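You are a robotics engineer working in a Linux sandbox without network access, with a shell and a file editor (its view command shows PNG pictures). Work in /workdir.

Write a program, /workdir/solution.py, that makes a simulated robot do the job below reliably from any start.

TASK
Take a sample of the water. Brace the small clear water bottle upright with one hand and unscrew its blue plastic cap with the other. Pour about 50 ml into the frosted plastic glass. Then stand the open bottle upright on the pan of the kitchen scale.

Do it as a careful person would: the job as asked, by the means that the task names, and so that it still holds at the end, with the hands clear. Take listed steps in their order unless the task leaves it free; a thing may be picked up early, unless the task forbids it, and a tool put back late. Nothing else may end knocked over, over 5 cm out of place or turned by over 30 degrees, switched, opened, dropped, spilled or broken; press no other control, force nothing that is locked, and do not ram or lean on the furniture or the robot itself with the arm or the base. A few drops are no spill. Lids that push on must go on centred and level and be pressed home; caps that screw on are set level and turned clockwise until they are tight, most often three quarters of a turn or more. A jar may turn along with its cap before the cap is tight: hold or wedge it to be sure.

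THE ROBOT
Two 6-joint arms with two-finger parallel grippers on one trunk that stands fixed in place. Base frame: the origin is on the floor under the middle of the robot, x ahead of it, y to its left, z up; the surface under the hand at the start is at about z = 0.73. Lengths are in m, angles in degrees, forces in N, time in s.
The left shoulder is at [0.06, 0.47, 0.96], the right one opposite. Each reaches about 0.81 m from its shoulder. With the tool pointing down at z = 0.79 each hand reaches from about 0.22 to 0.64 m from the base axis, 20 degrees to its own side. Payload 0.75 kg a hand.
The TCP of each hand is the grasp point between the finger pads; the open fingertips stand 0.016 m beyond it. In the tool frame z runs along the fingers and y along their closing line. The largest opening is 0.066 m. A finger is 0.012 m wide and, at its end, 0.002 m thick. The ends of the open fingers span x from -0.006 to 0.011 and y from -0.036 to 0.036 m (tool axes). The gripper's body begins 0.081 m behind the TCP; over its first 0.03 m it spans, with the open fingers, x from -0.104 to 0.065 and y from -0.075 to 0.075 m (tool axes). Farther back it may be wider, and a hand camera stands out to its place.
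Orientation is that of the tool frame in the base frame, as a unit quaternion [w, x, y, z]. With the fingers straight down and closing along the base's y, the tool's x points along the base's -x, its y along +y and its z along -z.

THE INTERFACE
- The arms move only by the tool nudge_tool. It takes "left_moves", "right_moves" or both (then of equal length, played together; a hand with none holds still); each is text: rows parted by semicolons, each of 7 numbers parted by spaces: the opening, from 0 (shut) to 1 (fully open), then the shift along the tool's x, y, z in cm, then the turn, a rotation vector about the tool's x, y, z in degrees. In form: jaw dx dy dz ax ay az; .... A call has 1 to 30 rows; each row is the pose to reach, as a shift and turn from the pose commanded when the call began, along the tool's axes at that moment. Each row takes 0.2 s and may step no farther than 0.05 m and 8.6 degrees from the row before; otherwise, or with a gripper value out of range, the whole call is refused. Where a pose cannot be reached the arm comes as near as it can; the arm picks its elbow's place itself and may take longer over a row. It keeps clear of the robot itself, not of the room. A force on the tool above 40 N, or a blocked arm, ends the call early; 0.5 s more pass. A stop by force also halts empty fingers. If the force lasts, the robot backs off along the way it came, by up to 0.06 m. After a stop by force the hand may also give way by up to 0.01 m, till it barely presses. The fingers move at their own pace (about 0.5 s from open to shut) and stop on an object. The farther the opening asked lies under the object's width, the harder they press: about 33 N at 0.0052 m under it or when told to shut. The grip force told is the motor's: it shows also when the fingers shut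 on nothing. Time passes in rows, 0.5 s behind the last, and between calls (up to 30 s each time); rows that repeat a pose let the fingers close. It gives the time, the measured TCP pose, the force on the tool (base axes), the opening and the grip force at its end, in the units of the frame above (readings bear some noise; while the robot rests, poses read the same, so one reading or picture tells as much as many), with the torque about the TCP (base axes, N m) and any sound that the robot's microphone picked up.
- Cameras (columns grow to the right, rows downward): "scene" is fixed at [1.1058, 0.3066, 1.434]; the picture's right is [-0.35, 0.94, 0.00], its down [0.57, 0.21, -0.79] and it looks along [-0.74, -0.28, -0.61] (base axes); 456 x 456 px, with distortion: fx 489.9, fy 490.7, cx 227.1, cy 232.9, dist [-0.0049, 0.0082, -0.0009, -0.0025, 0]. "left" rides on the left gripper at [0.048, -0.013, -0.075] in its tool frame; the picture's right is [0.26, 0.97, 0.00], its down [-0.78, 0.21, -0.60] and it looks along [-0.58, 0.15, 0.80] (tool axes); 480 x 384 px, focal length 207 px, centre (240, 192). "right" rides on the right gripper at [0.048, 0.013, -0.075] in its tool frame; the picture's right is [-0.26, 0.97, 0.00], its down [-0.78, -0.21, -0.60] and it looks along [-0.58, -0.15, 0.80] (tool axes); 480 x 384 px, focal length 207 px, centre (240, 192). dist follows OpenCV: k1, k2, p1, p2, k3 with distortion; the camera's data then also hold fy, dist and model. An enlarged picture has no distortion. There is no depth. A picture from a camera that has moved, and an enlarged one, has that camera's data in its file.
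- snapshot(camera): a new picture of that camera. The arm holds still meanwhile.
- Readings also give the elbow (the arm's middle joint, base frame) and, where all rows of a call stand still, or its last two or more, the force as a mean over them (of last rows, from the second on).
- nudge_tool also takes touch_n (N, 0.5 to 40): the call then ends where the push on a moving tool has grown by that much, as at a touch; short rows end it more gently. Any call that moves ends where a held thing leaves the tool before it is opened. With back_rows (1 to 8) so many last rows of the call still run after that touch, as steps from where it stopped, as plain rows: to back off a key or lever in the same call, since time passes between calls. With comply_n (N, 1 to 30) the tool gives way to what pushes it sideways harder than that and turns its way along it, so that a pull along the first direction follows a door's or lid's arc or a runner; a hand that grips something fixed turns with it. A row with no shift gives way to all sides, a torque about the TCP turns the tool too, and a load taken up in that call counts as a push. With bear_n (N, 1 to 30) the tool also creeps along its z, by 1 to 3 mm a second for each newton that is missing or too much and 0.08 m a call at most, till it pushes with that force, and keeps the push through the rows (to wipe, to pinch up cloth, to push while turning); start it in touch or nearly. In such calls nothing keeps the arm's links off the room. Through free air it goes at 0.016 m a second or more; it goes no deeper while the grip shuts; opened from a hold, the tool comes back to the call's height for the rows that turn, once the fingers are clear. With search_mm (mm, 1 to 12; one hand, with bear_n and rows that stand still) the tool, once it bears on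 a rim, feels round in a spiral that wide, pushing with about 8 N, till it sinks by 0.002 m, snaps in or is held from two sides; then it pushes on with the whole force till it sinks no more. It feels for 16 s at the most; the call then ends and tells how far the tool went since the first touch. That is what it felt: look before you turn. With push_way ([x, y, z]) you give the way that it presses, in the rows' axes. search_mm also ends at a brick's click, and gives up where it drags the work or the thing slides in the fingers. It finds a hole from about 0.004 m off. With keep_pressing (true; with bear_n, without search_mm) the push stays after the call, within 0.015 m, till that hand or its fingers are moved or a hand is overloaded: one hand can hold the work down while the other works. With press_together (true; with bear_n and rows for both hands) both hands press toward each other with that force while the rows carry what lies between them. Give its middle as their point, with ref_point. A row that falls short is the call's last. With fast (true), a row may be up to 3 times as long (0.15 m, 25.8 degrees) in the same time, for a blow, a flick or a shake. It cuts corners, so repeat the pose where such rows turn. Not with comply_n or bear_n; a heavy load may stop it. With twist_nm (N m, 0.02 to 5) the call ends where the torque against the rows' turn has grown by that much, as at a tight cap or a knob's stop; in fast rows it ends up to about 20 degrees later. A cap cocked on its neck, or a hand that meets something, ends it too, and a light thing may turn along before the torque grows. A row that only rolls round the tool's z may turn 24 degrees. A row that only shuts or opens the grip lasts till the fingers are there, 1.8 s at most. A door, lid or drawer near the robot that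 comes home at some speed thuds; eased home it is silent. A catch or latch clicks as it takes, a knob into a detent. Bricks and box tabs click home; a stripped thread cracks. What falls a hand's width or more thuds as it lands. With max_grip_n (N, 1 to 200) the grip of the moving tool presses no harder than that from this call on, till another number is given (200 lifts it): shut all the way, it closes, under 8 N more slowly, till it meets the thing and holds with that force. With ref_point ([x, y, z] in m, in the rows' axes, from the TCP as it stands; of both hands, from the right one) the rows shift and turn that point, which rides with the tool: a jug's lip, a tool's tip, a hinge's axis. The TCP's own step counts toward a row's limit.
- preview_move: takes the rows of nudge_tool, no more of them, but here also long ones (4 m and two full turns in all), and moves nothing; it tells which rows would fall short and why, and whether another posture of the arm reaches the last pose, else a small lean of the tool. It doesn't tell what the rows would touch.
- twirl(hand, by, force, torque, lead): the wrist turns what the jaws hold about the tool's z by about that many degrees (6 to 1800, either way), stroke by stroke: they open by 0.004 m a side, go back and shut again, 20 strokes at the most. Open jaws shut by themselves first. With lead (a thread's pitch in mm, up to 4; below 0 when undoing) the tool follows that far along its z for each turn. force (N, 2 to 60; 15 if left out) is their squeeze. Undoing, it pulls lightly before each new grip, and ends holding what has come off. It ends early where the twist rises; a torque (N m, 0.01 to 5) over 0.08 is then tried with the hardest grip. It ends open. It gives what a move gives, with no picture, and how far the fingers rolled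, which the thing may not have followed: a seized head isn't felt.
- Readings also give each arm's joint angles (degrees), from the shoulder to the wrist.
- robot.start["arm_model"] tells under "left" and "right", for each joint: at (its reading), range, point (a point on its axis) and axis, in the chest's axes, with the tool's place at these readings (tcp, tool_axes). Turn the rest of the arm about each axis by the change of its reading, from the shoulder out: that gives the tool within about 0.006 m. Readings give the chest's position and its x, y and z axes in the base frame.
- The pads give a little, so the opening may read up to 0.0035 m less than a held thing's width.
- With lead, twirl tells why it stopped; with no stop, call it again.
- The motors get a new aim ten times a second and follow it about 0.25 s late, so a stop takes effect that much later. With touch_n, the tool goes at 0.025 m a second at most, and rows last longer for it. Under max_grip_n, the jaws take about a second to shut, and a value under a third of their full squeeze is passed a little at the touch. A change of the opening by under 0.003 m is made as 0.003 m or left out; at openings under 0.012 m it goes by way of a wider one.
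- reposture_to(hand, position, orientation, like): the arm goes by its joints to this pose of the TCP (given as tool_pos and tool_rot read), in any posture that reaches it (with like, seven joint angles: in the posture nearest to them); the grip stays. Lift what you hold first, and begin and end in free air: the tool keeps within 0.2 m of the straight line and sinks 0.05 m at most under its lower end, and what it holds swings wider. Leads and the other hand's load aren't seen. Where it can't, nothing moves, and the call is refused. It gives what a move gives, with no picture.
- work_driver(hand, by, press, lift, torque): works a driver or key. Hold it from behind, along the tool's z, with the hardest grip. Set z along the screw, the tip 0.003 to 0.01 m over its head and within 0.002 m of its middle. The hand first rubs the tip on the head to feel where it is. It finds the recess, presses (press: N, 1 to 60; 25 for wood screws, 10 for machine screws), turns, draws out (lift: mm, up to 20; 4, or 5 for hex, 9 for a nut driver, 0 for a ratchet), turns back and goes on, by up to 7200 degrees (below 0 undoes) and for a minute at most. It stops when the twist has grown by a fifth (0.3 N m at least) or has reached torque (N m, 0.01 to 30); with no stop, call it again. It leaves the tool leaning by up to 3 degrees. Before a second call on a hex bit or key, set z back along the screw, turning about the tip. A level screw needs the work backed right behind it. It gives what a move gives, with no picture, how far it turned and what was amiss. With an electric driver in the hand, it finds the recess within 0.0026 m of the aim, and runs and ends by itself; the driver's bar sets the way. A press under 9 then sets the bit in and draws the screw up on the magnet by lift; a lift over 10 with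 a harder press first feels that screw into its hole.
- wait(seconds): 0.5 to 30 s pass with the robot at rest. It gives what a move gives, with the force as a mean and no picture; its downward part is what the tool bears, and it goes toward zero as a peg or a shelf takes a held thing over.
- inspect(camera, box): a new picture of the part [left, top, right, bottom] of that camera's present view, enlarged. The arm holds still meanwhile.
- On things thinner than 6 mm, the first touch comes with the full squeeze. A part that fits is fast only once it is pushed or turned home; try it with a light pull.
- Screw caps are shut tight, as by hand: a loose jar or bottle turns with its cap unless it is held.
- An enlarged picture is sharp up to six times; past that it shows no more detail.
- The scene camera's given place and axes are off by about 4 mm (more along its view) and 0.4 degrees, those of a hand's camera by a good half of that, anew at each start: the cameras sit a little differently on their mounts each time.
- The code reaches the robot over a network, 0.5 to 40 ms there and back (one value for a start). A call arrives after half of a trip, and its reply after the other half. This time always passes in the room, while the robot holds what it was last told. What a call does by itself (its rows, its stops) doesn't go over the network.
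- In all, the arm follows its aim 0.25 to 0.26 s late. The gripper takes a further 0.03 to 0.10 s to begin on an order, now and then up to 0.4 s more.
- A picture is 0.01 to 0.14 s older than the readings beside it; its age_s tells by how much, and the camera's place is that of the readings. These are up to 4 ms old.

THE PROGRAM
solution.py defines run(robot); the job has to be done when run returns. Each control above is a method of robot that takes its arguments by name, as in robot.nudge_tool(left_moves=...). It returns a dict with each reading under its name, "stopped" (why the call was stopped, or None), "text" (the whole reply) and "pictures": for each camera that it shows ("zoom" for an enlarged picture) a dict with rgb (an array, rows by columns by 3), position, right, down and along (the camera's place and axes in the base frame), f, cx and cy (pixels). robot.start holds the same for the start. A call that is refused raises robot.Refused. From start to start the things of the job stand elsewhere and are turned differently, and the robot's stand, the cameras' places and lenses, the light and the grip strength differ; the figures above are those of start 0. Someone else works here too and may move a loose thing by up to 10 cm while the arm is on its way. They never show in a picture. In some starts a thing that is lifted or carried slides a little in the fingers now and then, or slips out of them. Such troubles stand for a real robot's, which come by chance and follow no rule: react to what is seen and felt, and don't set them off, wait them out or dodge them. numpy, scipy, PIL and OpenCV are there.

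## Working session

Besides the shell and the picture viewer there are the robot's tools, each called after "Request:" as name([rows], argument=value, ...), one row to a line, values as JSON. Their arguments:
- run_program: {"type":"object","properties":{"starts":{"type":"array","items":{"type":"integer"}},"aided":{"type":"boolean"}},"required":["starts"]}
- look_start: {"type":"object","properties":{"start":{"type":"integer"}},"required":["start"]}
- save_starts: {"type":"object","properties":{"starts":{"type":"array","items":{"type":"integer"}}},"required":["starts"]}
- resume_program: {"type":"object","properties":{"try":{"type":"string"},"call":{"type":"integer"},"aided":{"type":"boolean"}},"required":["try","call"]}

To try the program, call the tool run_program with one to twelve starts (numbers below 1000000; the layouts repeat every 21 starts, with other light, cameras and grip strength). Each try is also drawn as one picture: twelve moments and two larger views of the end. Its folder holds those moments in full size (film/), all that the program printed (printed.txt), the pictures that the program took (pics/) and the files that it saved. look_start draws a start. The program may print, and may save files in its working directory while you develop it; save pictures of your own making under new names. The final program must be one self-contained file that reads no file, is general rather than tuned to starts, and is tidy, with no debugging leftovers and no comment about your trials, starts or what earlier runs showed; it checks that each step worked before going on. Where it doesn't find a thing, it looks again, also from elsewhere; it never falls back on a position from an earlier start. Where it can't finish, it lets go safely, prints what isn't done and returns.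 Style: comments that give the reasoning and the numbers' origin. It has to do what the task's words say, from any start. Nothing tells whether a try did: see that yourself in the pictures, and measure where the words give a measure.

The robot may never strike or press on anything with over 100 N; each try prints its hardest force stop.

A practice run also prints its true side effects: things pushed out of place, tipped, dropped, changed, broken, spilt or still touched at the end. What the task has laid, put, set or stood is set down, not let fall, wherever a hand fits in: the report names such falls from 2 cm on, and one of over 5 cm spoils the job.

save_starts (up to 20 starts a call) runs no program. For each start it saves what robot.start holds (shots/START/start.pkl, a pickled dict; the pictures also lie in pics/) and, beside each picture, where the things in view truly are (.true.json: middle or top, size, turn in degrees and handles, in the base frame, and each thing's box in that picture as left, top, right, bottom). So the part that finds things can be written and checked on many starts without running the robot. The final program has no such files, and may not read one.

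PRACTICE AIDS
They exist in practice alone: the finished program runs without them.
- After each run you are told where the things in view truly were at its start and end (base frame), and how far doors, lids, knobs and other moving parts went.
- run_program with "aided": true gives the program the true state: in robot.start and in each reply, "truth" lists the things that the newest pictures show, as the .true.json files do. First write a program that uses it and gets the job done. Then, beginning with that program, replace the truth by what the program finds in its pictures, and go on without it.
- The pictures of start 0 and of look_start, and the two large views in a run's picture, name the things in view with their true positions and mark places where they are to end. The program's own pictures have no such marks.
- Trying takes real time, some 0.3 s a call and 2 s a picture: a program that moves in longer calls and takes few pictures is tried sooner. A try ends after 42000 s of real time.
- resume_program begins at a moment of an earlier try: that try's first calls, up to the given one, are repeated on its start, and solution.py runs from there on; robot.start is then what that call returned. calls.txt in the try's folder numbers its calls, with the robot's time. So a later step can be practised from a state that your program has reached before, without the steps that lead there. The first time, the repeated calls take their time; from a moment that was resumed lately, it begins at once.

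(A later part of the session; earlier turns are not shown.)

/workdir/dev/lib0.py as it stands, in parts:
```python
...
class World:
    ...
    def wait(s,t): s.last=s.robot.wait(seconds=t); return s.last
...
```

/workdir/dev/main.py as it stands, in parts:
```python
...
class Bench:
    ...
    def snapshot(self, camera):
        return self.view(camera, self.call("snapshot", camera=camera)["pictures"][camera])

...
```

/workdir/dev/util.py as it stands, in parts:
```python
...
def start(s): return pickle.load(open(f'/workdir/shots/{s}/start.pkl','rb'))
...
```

View /tmp/m.png

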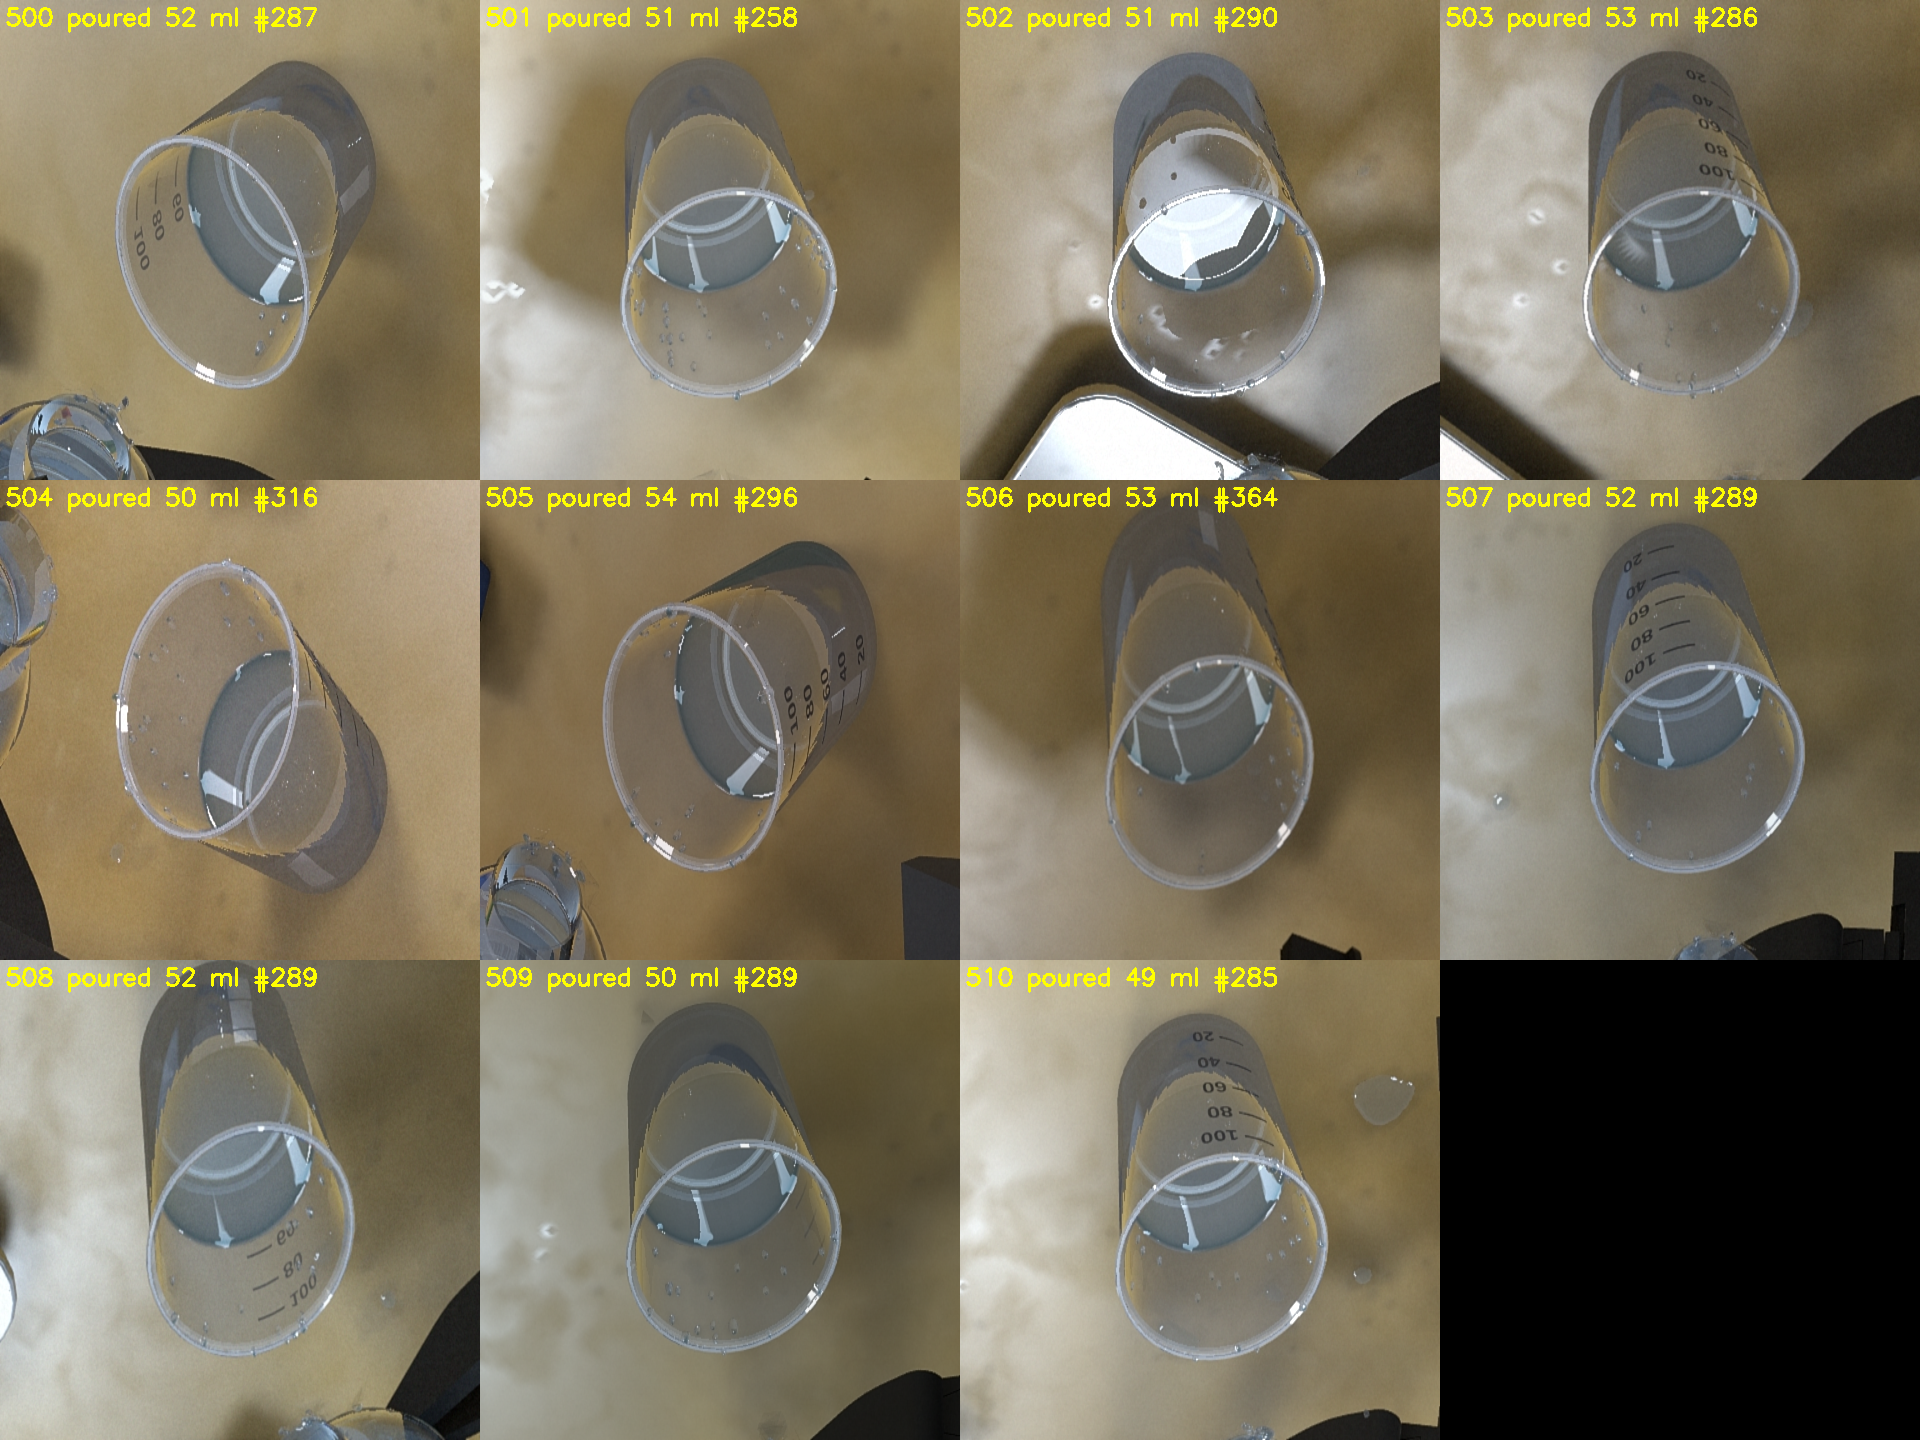

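View /tmp/e.png

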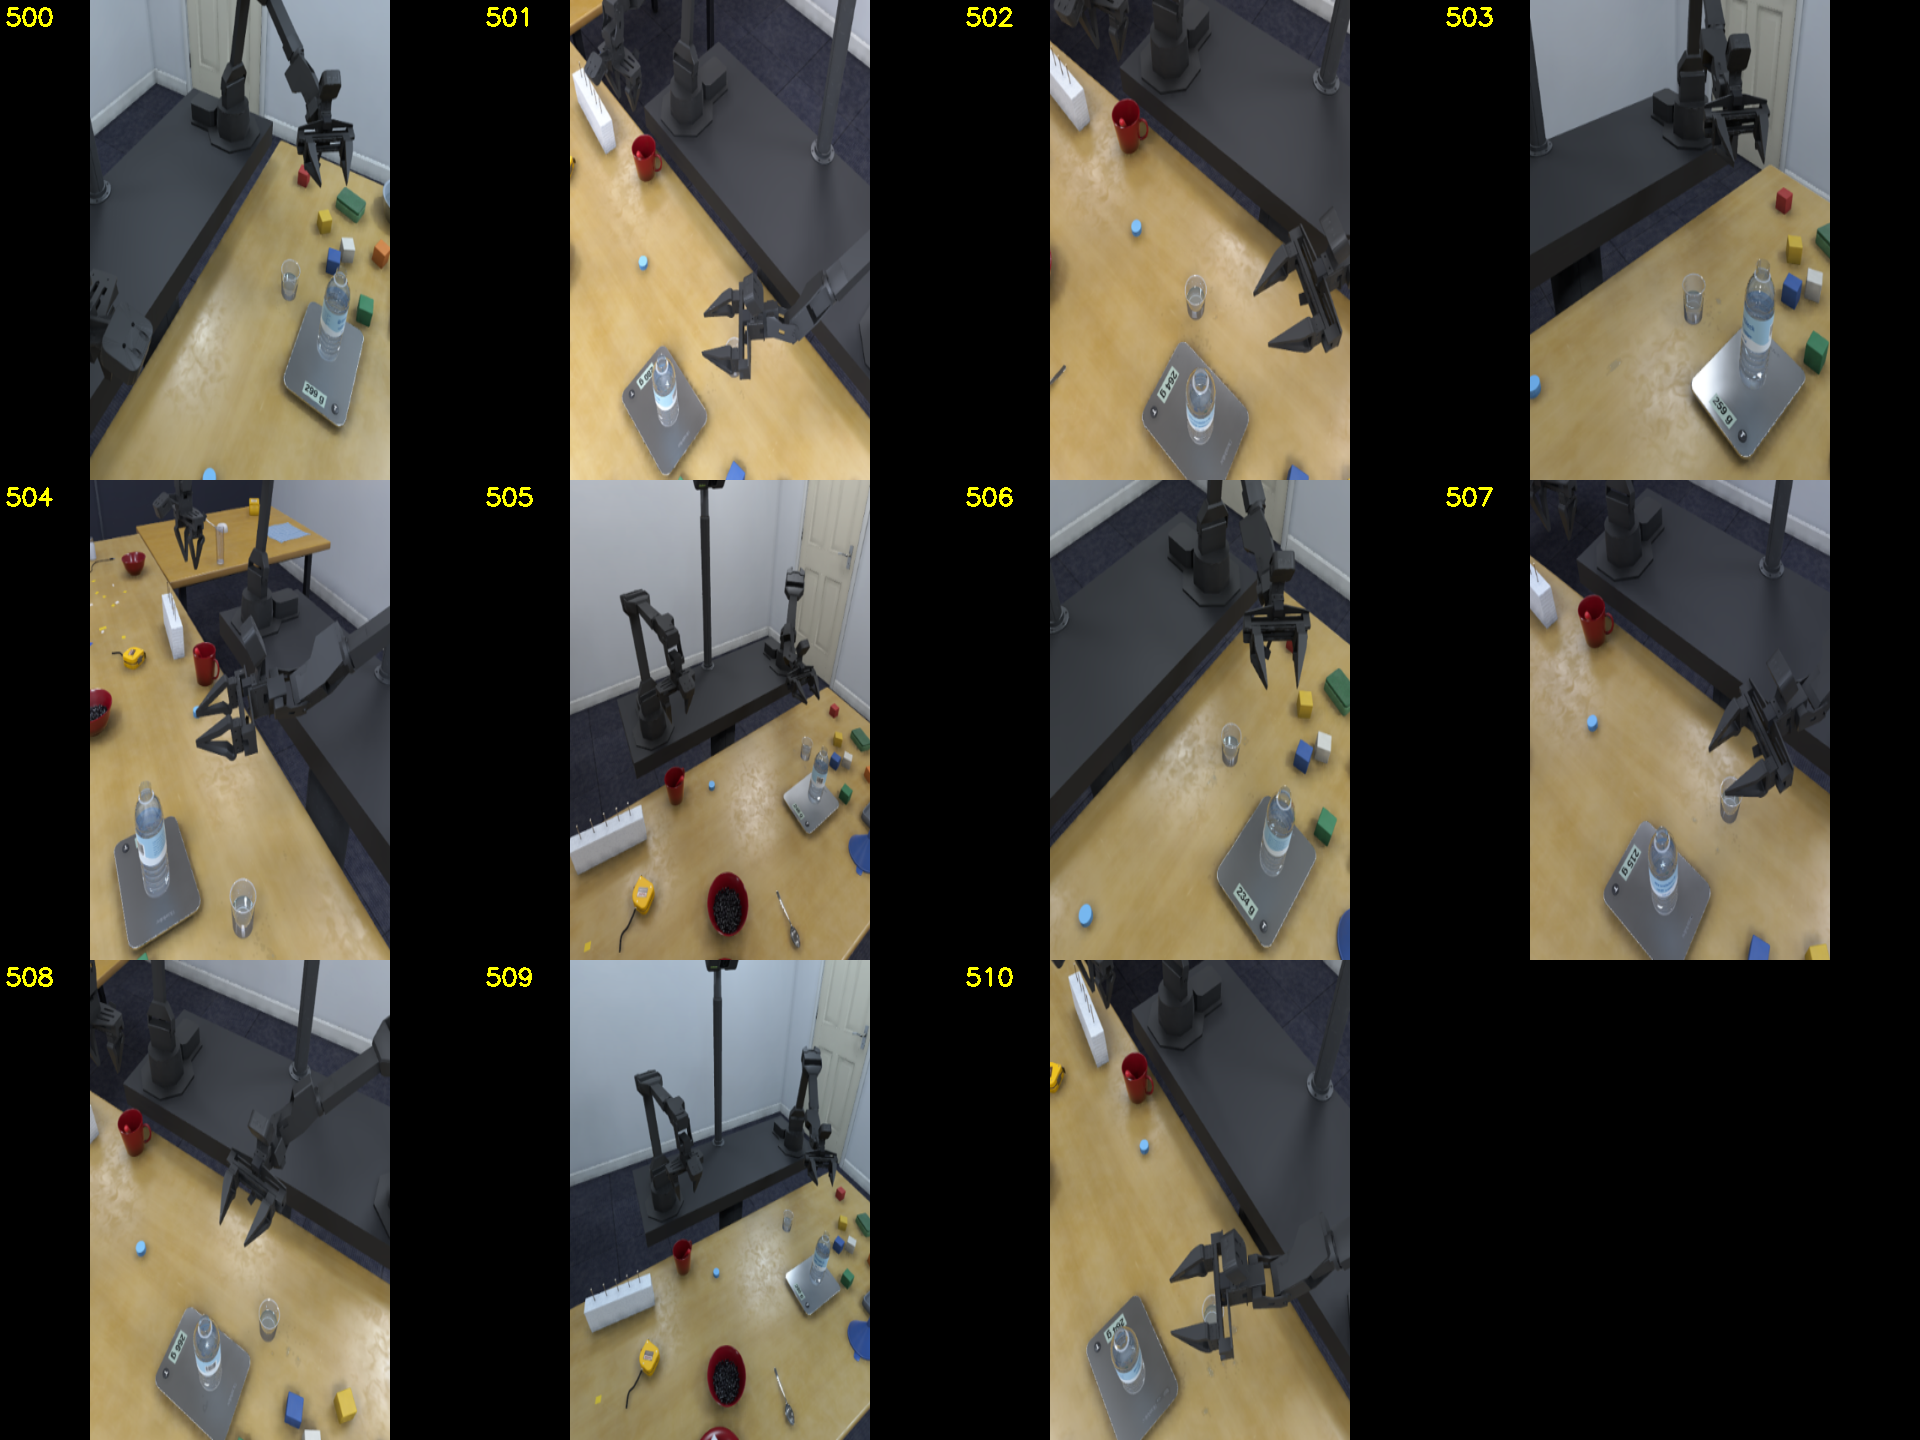

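```bash
cd /workdir && sed -n 288,315p src/g_job.py && cat runs/058_start500/printed.txt && sed -n 260,312p runs/058_start500/calls.txt | cut -c1-220
```

```text
            print("the cap clings to a finger")
        raise Unfinished("the cap does not stay on the table")

    def cap_came_up(self):
        """Whether the cap is at a finger of the open right hand, and has made half of its 2 cm rise."""
        view, (place, axes) = self.bench.snapshot("right"), self.right.pose()
        seats = [place + axes @ [0, side * (FINGERTIP[1] - CAP_RADIUS), CAP_REACH] for side in (-1, 1)]
        fits = [fit_cap(view, seat) for seat in seats]
        return any(score > 0.5 and cap[2] > TABLE + CAP_HEIGHT / 2 + 0.01 for cap, score in fits)

    # ------------------------------------------------------------------ the open bottle

    def standing(self, foot, azimuth, plumb=1.0):
        """The left tool's pose for the bottle's foot at a place, with this share of its lean taken out."""
        axes = tool_axes(azimuth, GRIP_PITCH)
        axes = rotation(plumb * Rotation.align_vectors([UP], [axes @ self.hold.axis])[0].as_rotvec()) @ axes
        return foot - axes @ self.hold.foot, axes

    def held_foot(self):
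        place, axes = self.left.pose()
        return place + axes @ self.hold.foot

    def carry(self, foot, azimuth, step=0.016, free=True):
        """Move the open bottle, as plumb as the wrist can make it. At 8 cm a second the water stays calm."""
        for plumb in (1.0, 0.7, 0.4):
            with contextlib.suppress(Unreachable):
                self.left.move(*self.standing(foot, azimuth, plumb), step=step, turn=4, free=free)
                return
taking the bottle anew: the bottle has slipped
poured 52 ml
trying again: the bottle has slipped
taking the bottle anew: the bottle has slipped
trying again: the left arm stopped: stopped in row 4 (left hand): the force on the tool passed its limit at 40 N (the readings are from after the stop); the commanded pose is now the measured one
taking the bottle anew: the bottle has slipped
trying again: the left arm stopped: stopped in row 4 (left hand): the force on the tool passed its limit at 40 N (the readings are from after the stop); the commanded pose is now the measured one
taking the bottle anew: the bottle has slipped
done
260 226.2 s nudge_tool
261 229.0 s nudge_tool
262 230.1 s nudge_tool
263 236.7 s nudge_tool
264 236.7 s snapshot
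265 236.9 s inspect
266 241.5 s nudge_tool
267 241.6 s snapshot
268 241.7 s snapshot
269 241.9 s snapshot
270 244.4 s nudge_tool
271 245.5 s nudge_tool
272 246.2 s reposture_to
273 247.3 s nudge_tool
274 248.1 s reposture_to
275 249.4 s nudge_tool
276 249.5 s snapshot
277 249.7 s snapshot
278 250.6 s reposture_to
279 251.7 s nudge_tool
280 252.5 s reposture_to
281 253.7 s nudge_tool
282 254.4 s reposture_to
283 255.6 s nudge_tool
284 255.7 s snapshot
285 255.8 s snapshot
286 256.8 s reposture_to
287 257.9 s nudge_tool
288 258.7 s reposture_to
289 259.8 s nudge_tool
290 260.6 s reposture_to
291 262.1 s nudge_tool
292 266.9 s nudge_tool
293 268.6 s nudge_tool
294 269.6 s nudge_tool
295 271.9 s nudge_tool
296 273.7 s nudge_tool
297 276.9 s nudge_tool
298 278.3 s nudge_tool
299 279.2 s nudge_tool
300 279.3 s snapshot
301 282.2 s nudge_tool
302 283.1 s nudge_tool
303 283.2 s snapshot
304 284.8 s nudge_tool
305 285.7 s nudge_tool
306 286.7 s nudge_tool
307 287.6 s nudge_tool
308 288.6 s nudge_tool
309 289.5 s nudge_tool
310 290.5 s nudge_tool
311 290.5 s snapshot
312 292.1 s nudge_tool
```

```bash
cd /workdir && cat src/f_water.py && cat dev/wrap.py && cat dev/build.sh
```

```text
# ---------------------------------------------------------------------------------- the held bottle

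class Hold:
    """Where the bottle sits in the left hand, in the tool's axes, followed by the print on its label.

    Between the pads it can only slide along x and z, tip about y, and spin. The label's teal field
    tells surely but roughly how far it has slid; small marks in the print then tell the rest.
    """

    SINKING = np.array([0.85, 1.05, -0.023])  # how the label seems to sink with the slides, and with a radian of tip

    def __init__(self, bench, foot):
        self.bench, self.gap, self.firm = bench, bench.left.gap, True
        self.change, self.mouth_trim = np.zeros(3), np.zeros(3)
        place, axes = bench.left.pose()
        self.foot, self.axis = (foot - place) @ axes, UP @ axes
        self.first_axis, self.middle = self.axis, self.foot + LABEL_MIDDLE * self.axis
        self.fine, self.coarse = self.unrolled(0.045, 62, 0.0002), self.unrolled(0.075, 47, 0.001)
        self.marks = self.traits = self.field = None

    def unrolled(self, reach, spread, cell):
        """The wall that faces the camera, in square cells from the label's middle: print slides on it unchanged."""
        side = unit(np.cross(self.axis, self.bench.left.eye - self.middle))
        angles = np.arange(-np.radians(spread), np.radians(spread), cell / LABEL_RADIUS)[:, None]
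        return np.arange(-reach, reach, cell)[:, None, None] * self.axis + LABEL_RADIUS * (
            np.cos(angles) * np.cross(side, self.axis) + np.sin(angles) * side)

    def look(self):
        """A picture of the left camera, placed in the tool's axes."""
        view = self.bench.snapshot("left")
        place, axes = self.bench.left.pose(view.joints)
        view.position, view.axes = (view.position - place) @ axes, axes.T @ view.axes
        return view

    def marks_in(self, view):
        """Small marks on the unrolled wall and their looks. The blue print shows best in red."""
        red = sample(view.logs()[..., 0], view.project(self.middle + self.fine))
        ink = np.uint8(np.clip(128 + 250 * (red - cv2.GaussianBlur(red, (0, 0), 14)), 0, 255))
        keys, traits = cv2.SIFT_create(contrastThreshold=0.01).detectAndCompute(ink, None)
        return sample(self.fine, np.array([[key.pt for key in keys]]) + 0.5)[0], traits

    def field_in(self, view):
        """How the teal changes up the wall, with the letters wiped out. Glints run upright and add little."""
        logs = sample(view.logs(1.0), view.project(self.middle + self.coarse))
        teal = cv2.morphologyEx(logs[..., 1] - logs[..., 0], cv2.MORPH_OPEN, np.ones((3, 3), np.uint8))
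        return np.gradient(cv2.GaussianBlur(teal, (0, 0), 2.5), axis=0) * view.shows(self.middle + self.coarse)

    def remember(self):
        """Note the label's looks before the first lift, when the cap no longer tints the shoulder."""
        view = self.look()
        marks, traits = self.marks_in(view)
        printed = np.abs(marks @ self.axis) < LABEL_HEIGHT / 2 - 0.002
        self.marks, self.traits = marks[printed], traits[printed]
        self.field = self.field_in(view)[45:-45, 6:-6].copy()  # leaves room for 45 mm of slide and 11 degrees of spin

    def sunk_in(self, view):
        return 0.001 * (45 - np.argmax(cv2.matchTemplate(self.field_in(view), self.field, cv2.TM_CCORR).max(axis=1)))

    def measure(self, view, sunk):
        """Slide along x and z, tip and spin since the grip; None if too few marks are found again.

        The small print repeats every 11 mm, so a mark has to have sunk about as far as the field.
        """
        marks, traits = self.marks_in(view)
        pairs = [(best.queryIdx, best.trainIdx) for best, second in cv2.BFMatcher().knnMatch(self.traits, traits, 2)
                 if best.distance < 0.8 * second.distance
                 and abs((self.marks[best.queryIdx] - marks[best.trainIdx]) @ self.first_axis - sunk) < 0.006]
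        if len(pairs) < 8:
            return None
        before, now = self.marks[np.array(pairs)[:, 0]], marks[np.array(pairs)[:, 1]]
        shifts = now - before
        agree = max(np.linalg.norm(shifts[:, None] - shifts, axis=-1) < 0.004, key=np.sum)
        if agree.sum() < 8:
            return None

        def misses(change):
            turned = before[agree] @ (rotation([0, change[2], 0]) @ rotation(change[3] * self.first_axis)).T
            pixels = view.project(self.middle + [change[0], 0, change[1]] + turned)
            # What the marks leave open is drawn toward no change: a pixel counts as 3 mm or 3 degrees.
            return np.append(pixels - view.project(self.middle + now[agree]), change[1:] / [0.003, 0.05, 0.2])

        return least_squares(misses, [np.median(shifts[agree, 0]), 0, 0, 0], x_scale=[1e-3, 1e-3, 0.03, 0.03],
                             loss="cauchy").x

    def update(self):
        """Look at the seat. Small slides leave it firm; from 15 mm on the pads come near the shoulder."""
        if self.marks is None:
            self.remember()
            return
        gap, view = self.bench.left.gap, self.look()
        sunk = self.sunk_in(view)
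        change = self.measure(view, sunk)
        if gap < self.gap - 0.004:
            # The pads have come onto the shoulder, which begins 30 mm above them, or onto the neck.
            self.change = np.array([np.interp(gap, (2 * MOUTH_RADIUS, self.gap), (0.06, 0.025)), 0.0, 0.0])
        elif change is not None and abs(change[:3] @ self.SINKING - sunk) < 0.005:
            self.change = change[:3]
        else:  # the field does not bear the marks out, and by itself tells only of a slide
            self.change[0] += sunk - self.change @ self.SINKING
        self.firm &= np.hypot(*self.change[:2]) < 0.015 and abs(self.change[2]) < np.radians(13)
        self.axis = rotation([0, self.change[2], 0]) @ self.first_axis
        self.foot = self.middle + [self.change[0], 0, self.change[1]] - LABEL_MIDDLE * self.axis

    def mouth(self):
        return self.foot + BOTTLE_HEIGHT * self.axis + self.mouth_trim

    def sight_mouth(self):
        """Put the mouth where the right camera sees it, or else leave that to the label.

        The label, which the grip squashes, tells little of a tip, and 6 degrees move the mouth by 1 cm.
        """
        place, axes = self.bench.left.pose()
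        mouth = place + axes @ self.mouth()
        view = self.bench.close_up("right", mouth, 0.055)
        seen, score = (mouth, 0.0) if view is None else match_mouth(view, mouth, axes @ self.axis)
        if score > 0.28:
            # The likeliest shift onto that line of sight: the label may be 8 mm off along x and z, the hand 2 mm.
            spread, across = np.array([0.008, 0.002, 0.008]), np.cross(np.eye(3), unit(seen - view.position) @ axes)
            miss = (seen - mouth) @ axes + self.mouth_trim
            self.mouth_trim = spread * np.linalg.lstsq(across * spread, across @ miss, rcond=1e-6)[0]


# ---------------------------------------------------------------------------------- the water

# The glass's floor and its printed marks: ml, and height above its foot.
MARK_ML, MARK_HEIGHT = (0, 20, 40, 60, 80, 100), (0.002, 0.0148, 0.0266, 0.0377, 0.0481, 0.0579)
THIN_STREAM = 7.0  # ml a second in a stream that just shows


class Gauge:
    """Reads the water on the glass's far wall, which the right camera sees through the opening.

    Water turns whatever is behind it bluer, by 0.3 in log colour, while shade and exposure leave
    the ratio of blue to red alone. So each picture is compared with one of the dry glass. A glare
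    on the table comes and goes by as much when the bottle tips, but only water has sharp edges.
    """

    HEIGHTS = np.arange(0.002, 0.054, 0.0005)

    def __init__(self, bench):
        self.bench, self.volume = bench, 0.0
        # The dry pictures are renewed as the bottle comes near; the oldest is from before any drop.
        self.dry, self.readings = collections.deque(maxlen=4), []
        self.rim = self.wall = self.open = self.latest = self.still = None

    def aim(self):
        """Take up the glass from where the right camera is now."""
        self.rim = self.bench.where("glass")
        eye = self.bench.outlook("right").position - self.rim
        heights, angles = self.HEIGHTS[:, None], np.radians(azimuth_of(-eye) + np.arange(-56, 57, 2))
        radius = np.interp(heights, (0, GLASS_HEIGHT), (GLASS_FOOT_RADIUS, GLASS_RIM_RADIUS)) - 0.0007
        self.wall = np.stack(np.broadcast_arrays(
            radius * np.cos(angles), radius * np.sin(angles), heights - GLASS_HEIGHT), axis=-1)
        at_rim = self.wall + (eye - self.wall) * self.wall[..., 2:] / (self.wall[..., 2:] - eye[2])
        self.open = np.linalg.norm(at_rim, axis=-1) < GLASS_RIM_RADIUS - 0.002
        # With water in the glass there is no dry picture to be had, and the plain colours must do.
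        self.dry.extend([self.look()[0] * (self.volume < 10)] * self.dry.maxlen)
        self.still = None

    def look(self):
        """How blue the far wall is, and the time of that picture."""
        for _ in range(2):
            view = self.bench.close_up("right", self.rim - UP * 0.02, 0.055)
            taken = self.bench.now - view.age
            rim, score = fit_glass(view, self.rim)
            if score > 0.45 and gap_on_table(rim, self.bench.where("glass")) < 0.012:
                self.rim, logs = rim, sample(view.logs(1.0), view.project(rim + self.wall))
                return logs[..., 2] - logs[..., 0], taken
        raise Interrupted("the glass has moved or is hidden")

    def measure(self):
        """Note the ml in the glass; tells whether a stream runs into it."""
        self.latest, taken = self.look()
        rows = self.open.sum(axis=1) >= 12
        blue = np.average((self.latest - self.dry[0])[rows], axis=1, weights=self.open[rows])
        # 5 mm below a line against 5 mm above it: glare gives up to 0.08, waves blur water's 0.3 to 0.1.
        edges = correlate1d(blue, np.repeat([0.1, -0.1], 10), mode="nearest")
        top = np.argmax(edges) if edges.max() > (0.05 if self.volume > 10 else 0.11) else 0
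        self.volume = np.interp(self.HEIGHTS[rows][top - 1], MARK_HEIGHT, MARK_ML) if top else 0.0
        # A stream is a narrow band in most rows above; drops that an earlier pour has left are none.
        change = self.latest - (self.dry[0] if self.still is None else self.still)
        above = ((change - median_filter(change, (1, 21)) > 0.07) & self.open)[rows].sum(axis=1)[top + 8:]
        running = len(above) < 3 or np.percentile(above, 30) >= 3
        self.readings.append((taken, self.volume))
        if self.volume < 3 and not running:
            self.dry.append(self.latest)
        return running

    def read(self):
        """The ml in the glass and the ml a second that come; medians over 2.4 s pass over waves and glints."""
        running, now = self.measure(), self.bench.now
        recent = [reading for reading in self.readings if reading[0] > now - 2.4]
        flow = np.median([(late[1] - early[1]) / (late[0] - early[0]) for early, late in
                          itertools.combinations(recent, 2) if late[0] > early[0] + 0.4] or [0.0])
        volume = np.median([volume + flow * (now - taken) for taken, volume in recent[-5:]])
        return volume, max(flow, running * (THIN_STREAM if len(recent) < 4 else 1.0))

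    def at_rest(self):
        """The ml in the glass once the waves have died down."""
        self.readings, self.volume = [], 0.0
        for seconds in (0.8, 0.2, 0.2):
            self.bench.pause(seconds)
            self.measure()
        self.still = self.latest
        return np.median(np.array(self.readings)[:, 1])



# ======================= development only =======================
import pickle, traceback, sys
np.set_printoptions(suppress=True,precision=4,linewidth=220)
DEV={'truth':{}, 'views':[], 'job':None}
LOG=open('log.txt','w')
def log(*a): print(*a,file=LOG,flush=True)
def mm(v): return np.round(np.asarray(v)*1000,1)
_call=Bench.call
def call(self,control,**k):
    r=_call(self,control,**k); DEV['n']=DEV.get('n',0)+1; 
    if 'time_s' in r: DEV['last']=r
    for t in r.get('truth',[]) or []: DEV['truth'][t['name']]=dict(t,time=round(self.now,1))
    t=[l for l in r['text'].split('\n') if l and not l.startswith(('time_s','left_','right_','chest','left joints allow','right joints allow'))]
    if t and control not in('snapshot','inspect'): log('   TEXT',DEV['n'],t)
    return r
Bench.call=call
def true_of(thing):
    g=DEV['truth']
    try:
        if thing=='glass': return np.array(g['frosted plastic glass']['centre'])+[0,0,.0325]
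        if thing=='scale': return np.array(g['kitchen scale pan']['top'])
        return np.array(g['still water bottle']['centre'])+[0,0,.092]
    except KeyError: return np.full(3,np.nan)
_sight=Bench.sight
def sight(self,camera,thing,near=None,half=0.05):
    n=len(self.calibration.state); r=_sight(self,camera,thing,near,half); c=self.calibration
    log(f"#{DEV['n']} t={self.now:.1f} sight {camera} {thing} {r}",*( ['NEW' if len(c.state)>n else '','miss',np.round(np.linalg.norm(c.weigh(c.sightings[-1])[0]),1),'err',mm(self.where(thing)-true_of(thing))] if r else []))
    return r
Bench.sight=sight
def traced(cls,name,arm=False):
    f=getattr(cls,name)
    def g(self,*a,**k):
        b=self if isinstance(self,Bench) else self.bench
        if not arm: log(f"#{DEV.get('n')} t={b.now:.1f} >> {name}",*[getattr(x,'side',x) for x in a if not isinstance(x,(View,FreeTable))])
        try: r=f(self,*a,**k)
        except Unfinished as e: log('   RAISE',name,e); raise
        except Exception: log(traceback.format_exc()); raise
        if arm:
            log(f"#{DEV.get('n')} t={b.now:.1f}   {self.side[0]}.{name} at {mm(self.pose()[0]).round()} off {mm(self.off_aim())} dq {np.degrees(self.joints-self.aim).round(1)} sag {np.degrees(self.sag).round(1)} gap {self.gap} F {DEV['last'][self.side+'_contact_force']} q {np.degrees(self.joints).round()}")
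        else:
            t=DEV['truth'].get('still water bottle',{})
            log(f"#{DEV.get('n')} t={b.now:.1f} << {name}",r,'bottle',t.get('centre'),t.get('yaw'),t.get('tilt'),'@',t.get('time'))
        return r
    setattr(cls,name,g)
for n in('move','settle','sink','grip','release','glide','swing'): traced(Arm,n,True)
for n in('survey','locate'): traced(Bench,n)
for n in('work_spot','take_cap','move_bottle','grip_bottle','close_on_bottle','unscrew','lay_cap_down','lift','take_anew','put_back','set_down','plan_pour','pour','stand_on_scale','give_up'): traced(Job,n)
_fl=find_label
def find_label(view,guess,half):
    r=_fl(view,guess,half); log('LABEL',DEV['n'],half,*([None] if r is None else [mm(r-guess),round(fit_label(view,view.logs(),r)[1],2)])); DEV['views'].append(('label',view,guess,(guess if r is None else r,0))); return r
_play=Arm.play
def play(self,path,free=True):
    b=self.joints; s=self.sag.copy()
    try: _play(self,path,free)
    finally: DEV.setdefault('plays',[]).append((self.side,b,np.array(path),s,self.way.copy(),self.joints,free,self.gap))
Arm.play=play
_look=Hold.look
def look(self):
    v=_look(self); DEV['views'].append(('hold',v,self.middle,self.first_axis,DEV['truth'].get('still water bottle'))); return v
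Hold.look=look
_upd=Hold.update; _meas=Hold.measure
def measure(self,view,sunk):
    DEV['m']=r=_meas(self,view,sunk); DEV['sunk']=sunk; return r
Hold.measure=measure
def update(self):
    DEV['m']=None; DEV['sunk']=0; _upd(self); t=DEV['truth'].get('still water bottle'); m=DEV['m']
    p,R=self.bench.left.pose(); mid=p+R@(self.foot+.096*self.axis); a=R@self.axis
    log('HELD #',DEV['n'],'gap',self.bench.left.gap,'marks',len(self.marks),'band',mm(DEV['sunk']),'firm' if self.firm else 'SLIPPED','used',(self.change*[1000,1000,57.3]).round(),'change',*([None] if m is None else [mm(m[:2]),np.degrees(m[2:]).round(1)]),*(['true-believed in tool',mm((np.array(t['centre'])-mid)@R),'tilt',t['tilt'],'believed',np.degrees(np.arccos(min(1,a[2]))).round(1)] if t else []))
Hold.update=update
_mm=match_mouth
def match_mouth(view,guess,axis):
    t0=time.process_time(); r=_mm(view,guess,axis); DEV['mouth']=(r[1],time.process_time()-t0); DEV['views'].append(('mouth',view,guess,axis,r)); return r
_sm=Hold.sight_mouth
def sm(self):
    r=_sm(self); a=self.bench.left; m=self.mouth(); (p,R),(p2,R2)=a.pose(),a.pose(a.aim)
    log('MOUTH #',DEV['n'],r,'score %.2f cpu %.2f'%DEV.pop('mouth',(-1,0)),'trim',mm(self.mouth_trim),'mouth in tool',mm(m),'lag',mm(p+R@m-p2-R2@m)); return r
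Hold.sight_mouth=sm
_gl=Gauge.look
def gl(self):
    r=_gl(self); j=DEV['job']; p,R=j.left.pose(); DEV['views'].append(('gauge',DEV['zoom'],self.rim,p+R@j.hold.mouth(),R@j.hold.axis,r[1])); return r
Gauge.look=gl
_cu=Bench.close_up
def close_up(self,camera,point,half):
    v=_cu(self,camera,point,half); DEV['zoom']=v; return v
Bench.close_up=close_up
_rd=Gauge.read; _ar=Gauge.at_rest; _gm=Gauge.measure
def gm(self):
    DEV['run']=r=_gm(self); return r
Gauge.measure=gm
def rd(self):
    r=_rd(self); j=DEV['job']; DEV['tilt']=np.degrees(np.arccos((j.left.pose()[1]@j.hold.axis)[2]))
    log('GAUGE #%d t=%.2f tilt %.1f V %.1f run %d fit %.1f flow %.1f'%(DEV['n'],self.bench.now,DEV['tilt'],self.volume,DEV['run'],*r)); DEV['read']=r; return r
Gauge.read=rd
def ar(self):
    r=_ar(self); log('REST',round(r,1),np.round(np.array(self.readings)[:,1],1),'after',np.round(DEV['read'],1),'lag %.2f'%((r-DEV['read'][0])/max(DEV['read'][1],.1)),'tilt %.1f'%DEV['tilt'])
    cv2.imwrite('rest.png',DEV['zoom'].rgb[...,::-1]); return r
Gauge.at_rest=ar
_ji=Job.__init__
def ji(self,robot): _ji(self,robot); DEV['job']=self
Job.__init__=ji
_run=run
def run(robot):
    for t in robot.start.get('truth',[]) or []: DEV['truth'][t['name']]=t
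    try: _run(robot)
    finally:
        V=[(t,v.__dict__,*r) for t,v,*r in DEV['views']]
        for k in range(0,len(V),45): pickle.dump(V[k:k+45],open('views%02d.pkl'%(k//45),'wb'))
        pickle.dump(DEV.get('plays'),open('plays.pkl','wb'))
_ccu=Job.cap_came_up
def ccu(self):
    global fit_cap
    f=fit_cap
    def g(view,guess):
        r=f(view,guess); p,R=self.right.pose(); log('CAPFIT tool',mm((r[0]-p)@R),'over table',mm(r[0][2]-TABLE-CAP_HEIGHT/2),'score %.2f'%r[1],'hand',mm(p[2]-TABLE-CAP_HEIGHT/2-CAP_REACH)); return r
    fit_cap=g
    try: return _ccu(self)
    finally: fit_cap=f
Job.cap_came_up=ccu
_pp=Job.plan_pour
def pp(self):
    r=_pp(self); t=FreeTable(self.bench); load=self.load()
    pickle.dump(dict(grid=t.grid,tall=t.to_tall,any=t.to_any,plan=tuple(r[0]),pts=[p+load@R.T for p,R in [self.pouring(r[0],x) for x in range(0,101,5)]]),open('plan.pkl','wb')); return r
Job.plan_pour=pp
_lcd=Job.lay_cap_down
def lcd(self):
    b=self.bench; pickle.dump(dict(views=[b.calibration.correct(v).__dict__ for v in b.overviews],where={t:b.where(t) for t in LEVEL}),open('overviews.pkl','wb')); return _lcd(self)
Job.lay_cap_down=lcd
#!/bin/bash
cd /workdir; cat src/[a-y]_*.py > dev/main.py; cat dev/main.py "$@" > solution.py
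```

```bash
cd /workdir && cp -r src dev/src_final3 && cat > solution.py <<'EOF'
def run(robot):
    print(robot.start["text"])
    print(robot.snapshot(camera="scene")["text"][:300])
    print(robot.snapshot(camera="left")["text"][:300])
    print(robot.snapshot(camera="right")["text"][:300])
    print(robot.wait(seconds=1.0)["text"])
EOF
ls runs/058_start500
```

```text
calls.txt
film
film.png
pics
printed.txt
solution.py
```

Request:
resume_program(try="058_start500", call=271)

```text
start 500: the program ran to its end; ended at 247 s after 4 calls; force stops 1, the hardest at 40 N; side effects: bottle blue is still touched; picture: runs/059_start500/film.png
truly, at the start (base frame, m): still water bottle middle [0.339, -0.116, 0.826], turned 38.0 degrees; frosted plastic glass middle [0.455, 0.156, 0.763], turned 36.0 degrees; kitchen scale pan top [0.61, 0.068, 0.748], turned 0.0 degrees; bottle cap middle [0.339, -0.116, 0.918], turned 38.0 degrees; wooden cube middle [0.555, 0.295, 0.75], turned -78.0 degrees; kitchen scale middle [0.61, 0.05, 0.739], turned 0.0 degrees; wooden cube middle [0.485, 0.41, 0.75], turned -49.0 degrees
truly, at the end (base frame, m): still water bottle middle [0.598, 0.059, 0.891], turned 46.0 degrees; frosted plastic glass middle [0.455, 0.156, 0.763], turned 36.0 degrees; kitchen scale pan top [0.61, 0.068, 0.748], turned 0.0 degrees; kitchen scale middle [0.61, 0.05, 0.739], turned 0.0 degrees; kitchen scale tare button middle [0.665, -0.036, 0.749], slid to -0.0 (shut 0.0, open 0.002); wooden cube middle [0.68, 0.212, 0.75], turned -82.0 degrees; plastic spoon middle [0.267, -0.496, 0.785], turned -149.0 degrees; wooden cube middle [0.555, 0.295, 0.75], turned -78.0 degrees; large plastic mug middle [0.251,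 -0.489, 0.773], turned 120.0 degrees; wooden cube middle [0.585, 0.355, 0.75], turned -63.0 degrees; bottle cap middle [0.448, -0.286, 0.738], turned 176.0 degrees; sorting tray middle [0.83, 0.31, 0.745], turned -87.0 degrees; wooden cube middle [0.69, 0.402, 0.75], turned -112.0 degrees; wooden cube middle [0.485, 0.41, 0.75], turned -49.0 degrees; teaspoon middle [0.81, -0.29, 0.737], turned -10.0 degrees
truly, parts that move: kitchen scale tare button slides from 0 (shut) to 2 (open) mm: -0 at the start, -0 to -0 on the way, -0 at the end
time_s: 245.5
left_tool_pos: [0.6151, 0.0466, 0.9162]
left_tool_rot: [0.371, 0.534, 0.667, -0.364]
left_contact_force: [-20.5, 8.7, -3.7]
left_torque: [-0.19, -0.19, 0.39]
left_finger_gap: 0.0499
left_finger_force: 23.9
left_joint angles: [24.9, 61.3, 0.0, 37.1, -117.2, -58.1, 103.1]
left_elbow: [0.3249, 0.3471, 1.052]
right_tool_pos: [0.3532, -0.4198, 1.0539]
right_tool_rot: [0.009, -0.113, 0.993, -0.038]
right_contact_force: [-0.1, 1.2, 0.2]
right_torque: [-0.17, 0.26, -0.06]
right_finger_gap: 0.0655
right_finger_force: 0.0
right_joint angles: [12.7, -12.0, 0.0, 104.5, -4.4, 87.1, -0.1]
right_elbow: [0.0561, -0.471, 1.2659]
left joints allow a turn about the tool's z of: [280.0, -70.0]
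chest position: [-0.0001, -0.0, 0.9601]
chest axes: [[1.0, 0.0, 0.0], [0.0, 1.0, 0.0], [0.0, 0.0, 1.0]]
stops so far: 1, the hardest at 40 N
stopped in row 3 (left hand): the force on the tool passed its limit at 40 N (the readings are from after the stop); the commanded pose is now the measured one
taken
taken
taken
time_s: 247.2
left_tool_pos: [0.6151, 0.0467, 0.9166]
left_tool_rot: [0.372, 0.534, 0.667, -0.363]
left_contact_force: [-15.9, 6.3, -3.2]
left_mean force: [-17.75, 7.16, -3.65]
left_torque: [-0.15, -0.14, 0.4]
left_finger_gap: 0.0499
left_finger_force: 24.6
left_joint angles: [24.8, 61.3, 0.0, 37.0, -117.2, -58.1, 103.1]
left_elbow: [0.3249, 0.3471, 1.052]
right_tool_pos: [0.3532, -0.4198, 1.0539]
right_tool_rot: [0.009, -0.113, 0.993, -0.038]
right_contact_force: [-0.4, 1.6, 0.7]
right_mean force: [0.13, 1.11, 0.98]
right_torque: [-0.17, 0.21, -0.05]
right_finger_gap: 0.0655
right_finger_force: 0.0
right_joint angles: [12.7, -12.0, 0.0, 104.5, -4.4, 87.1, -0.1]
right_elbow: [0.0561, -0.471, 1.2659]
chest position: [-0.0, -0.0, 0.9601]
chest axes: [[1.0, 0.0, -0.0001], [0.0, 1.0, 0.0], [0.0001, 0.0, 1.0]]
stops so far: 1, the hardest at 40 N
```

```bash
cd /workdir && bash dev/build.sh && cmp solution.py dev/final_candidate3.py && echo restored && ls runs/059_start500 runs/059_start500/pics runs/059_start500/film
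```

```text
restored
runs/059_start500:
calls.txt
film
film.png
pics
printed.txt
solution.py

runs/059_start500/film:
00_0s.png
01_23s.png
02_46s.png
03_65s.png
04_83s.png
05_103s.png
06_115s.png
07_137s.png
08_164s.png
09_196s.png
10_230s.png
11_247s.png

runs/059_start500/pics:
303_scene.json
303_scene.png
304_left.json
304_left.png
305_right.json
305_right.png
```

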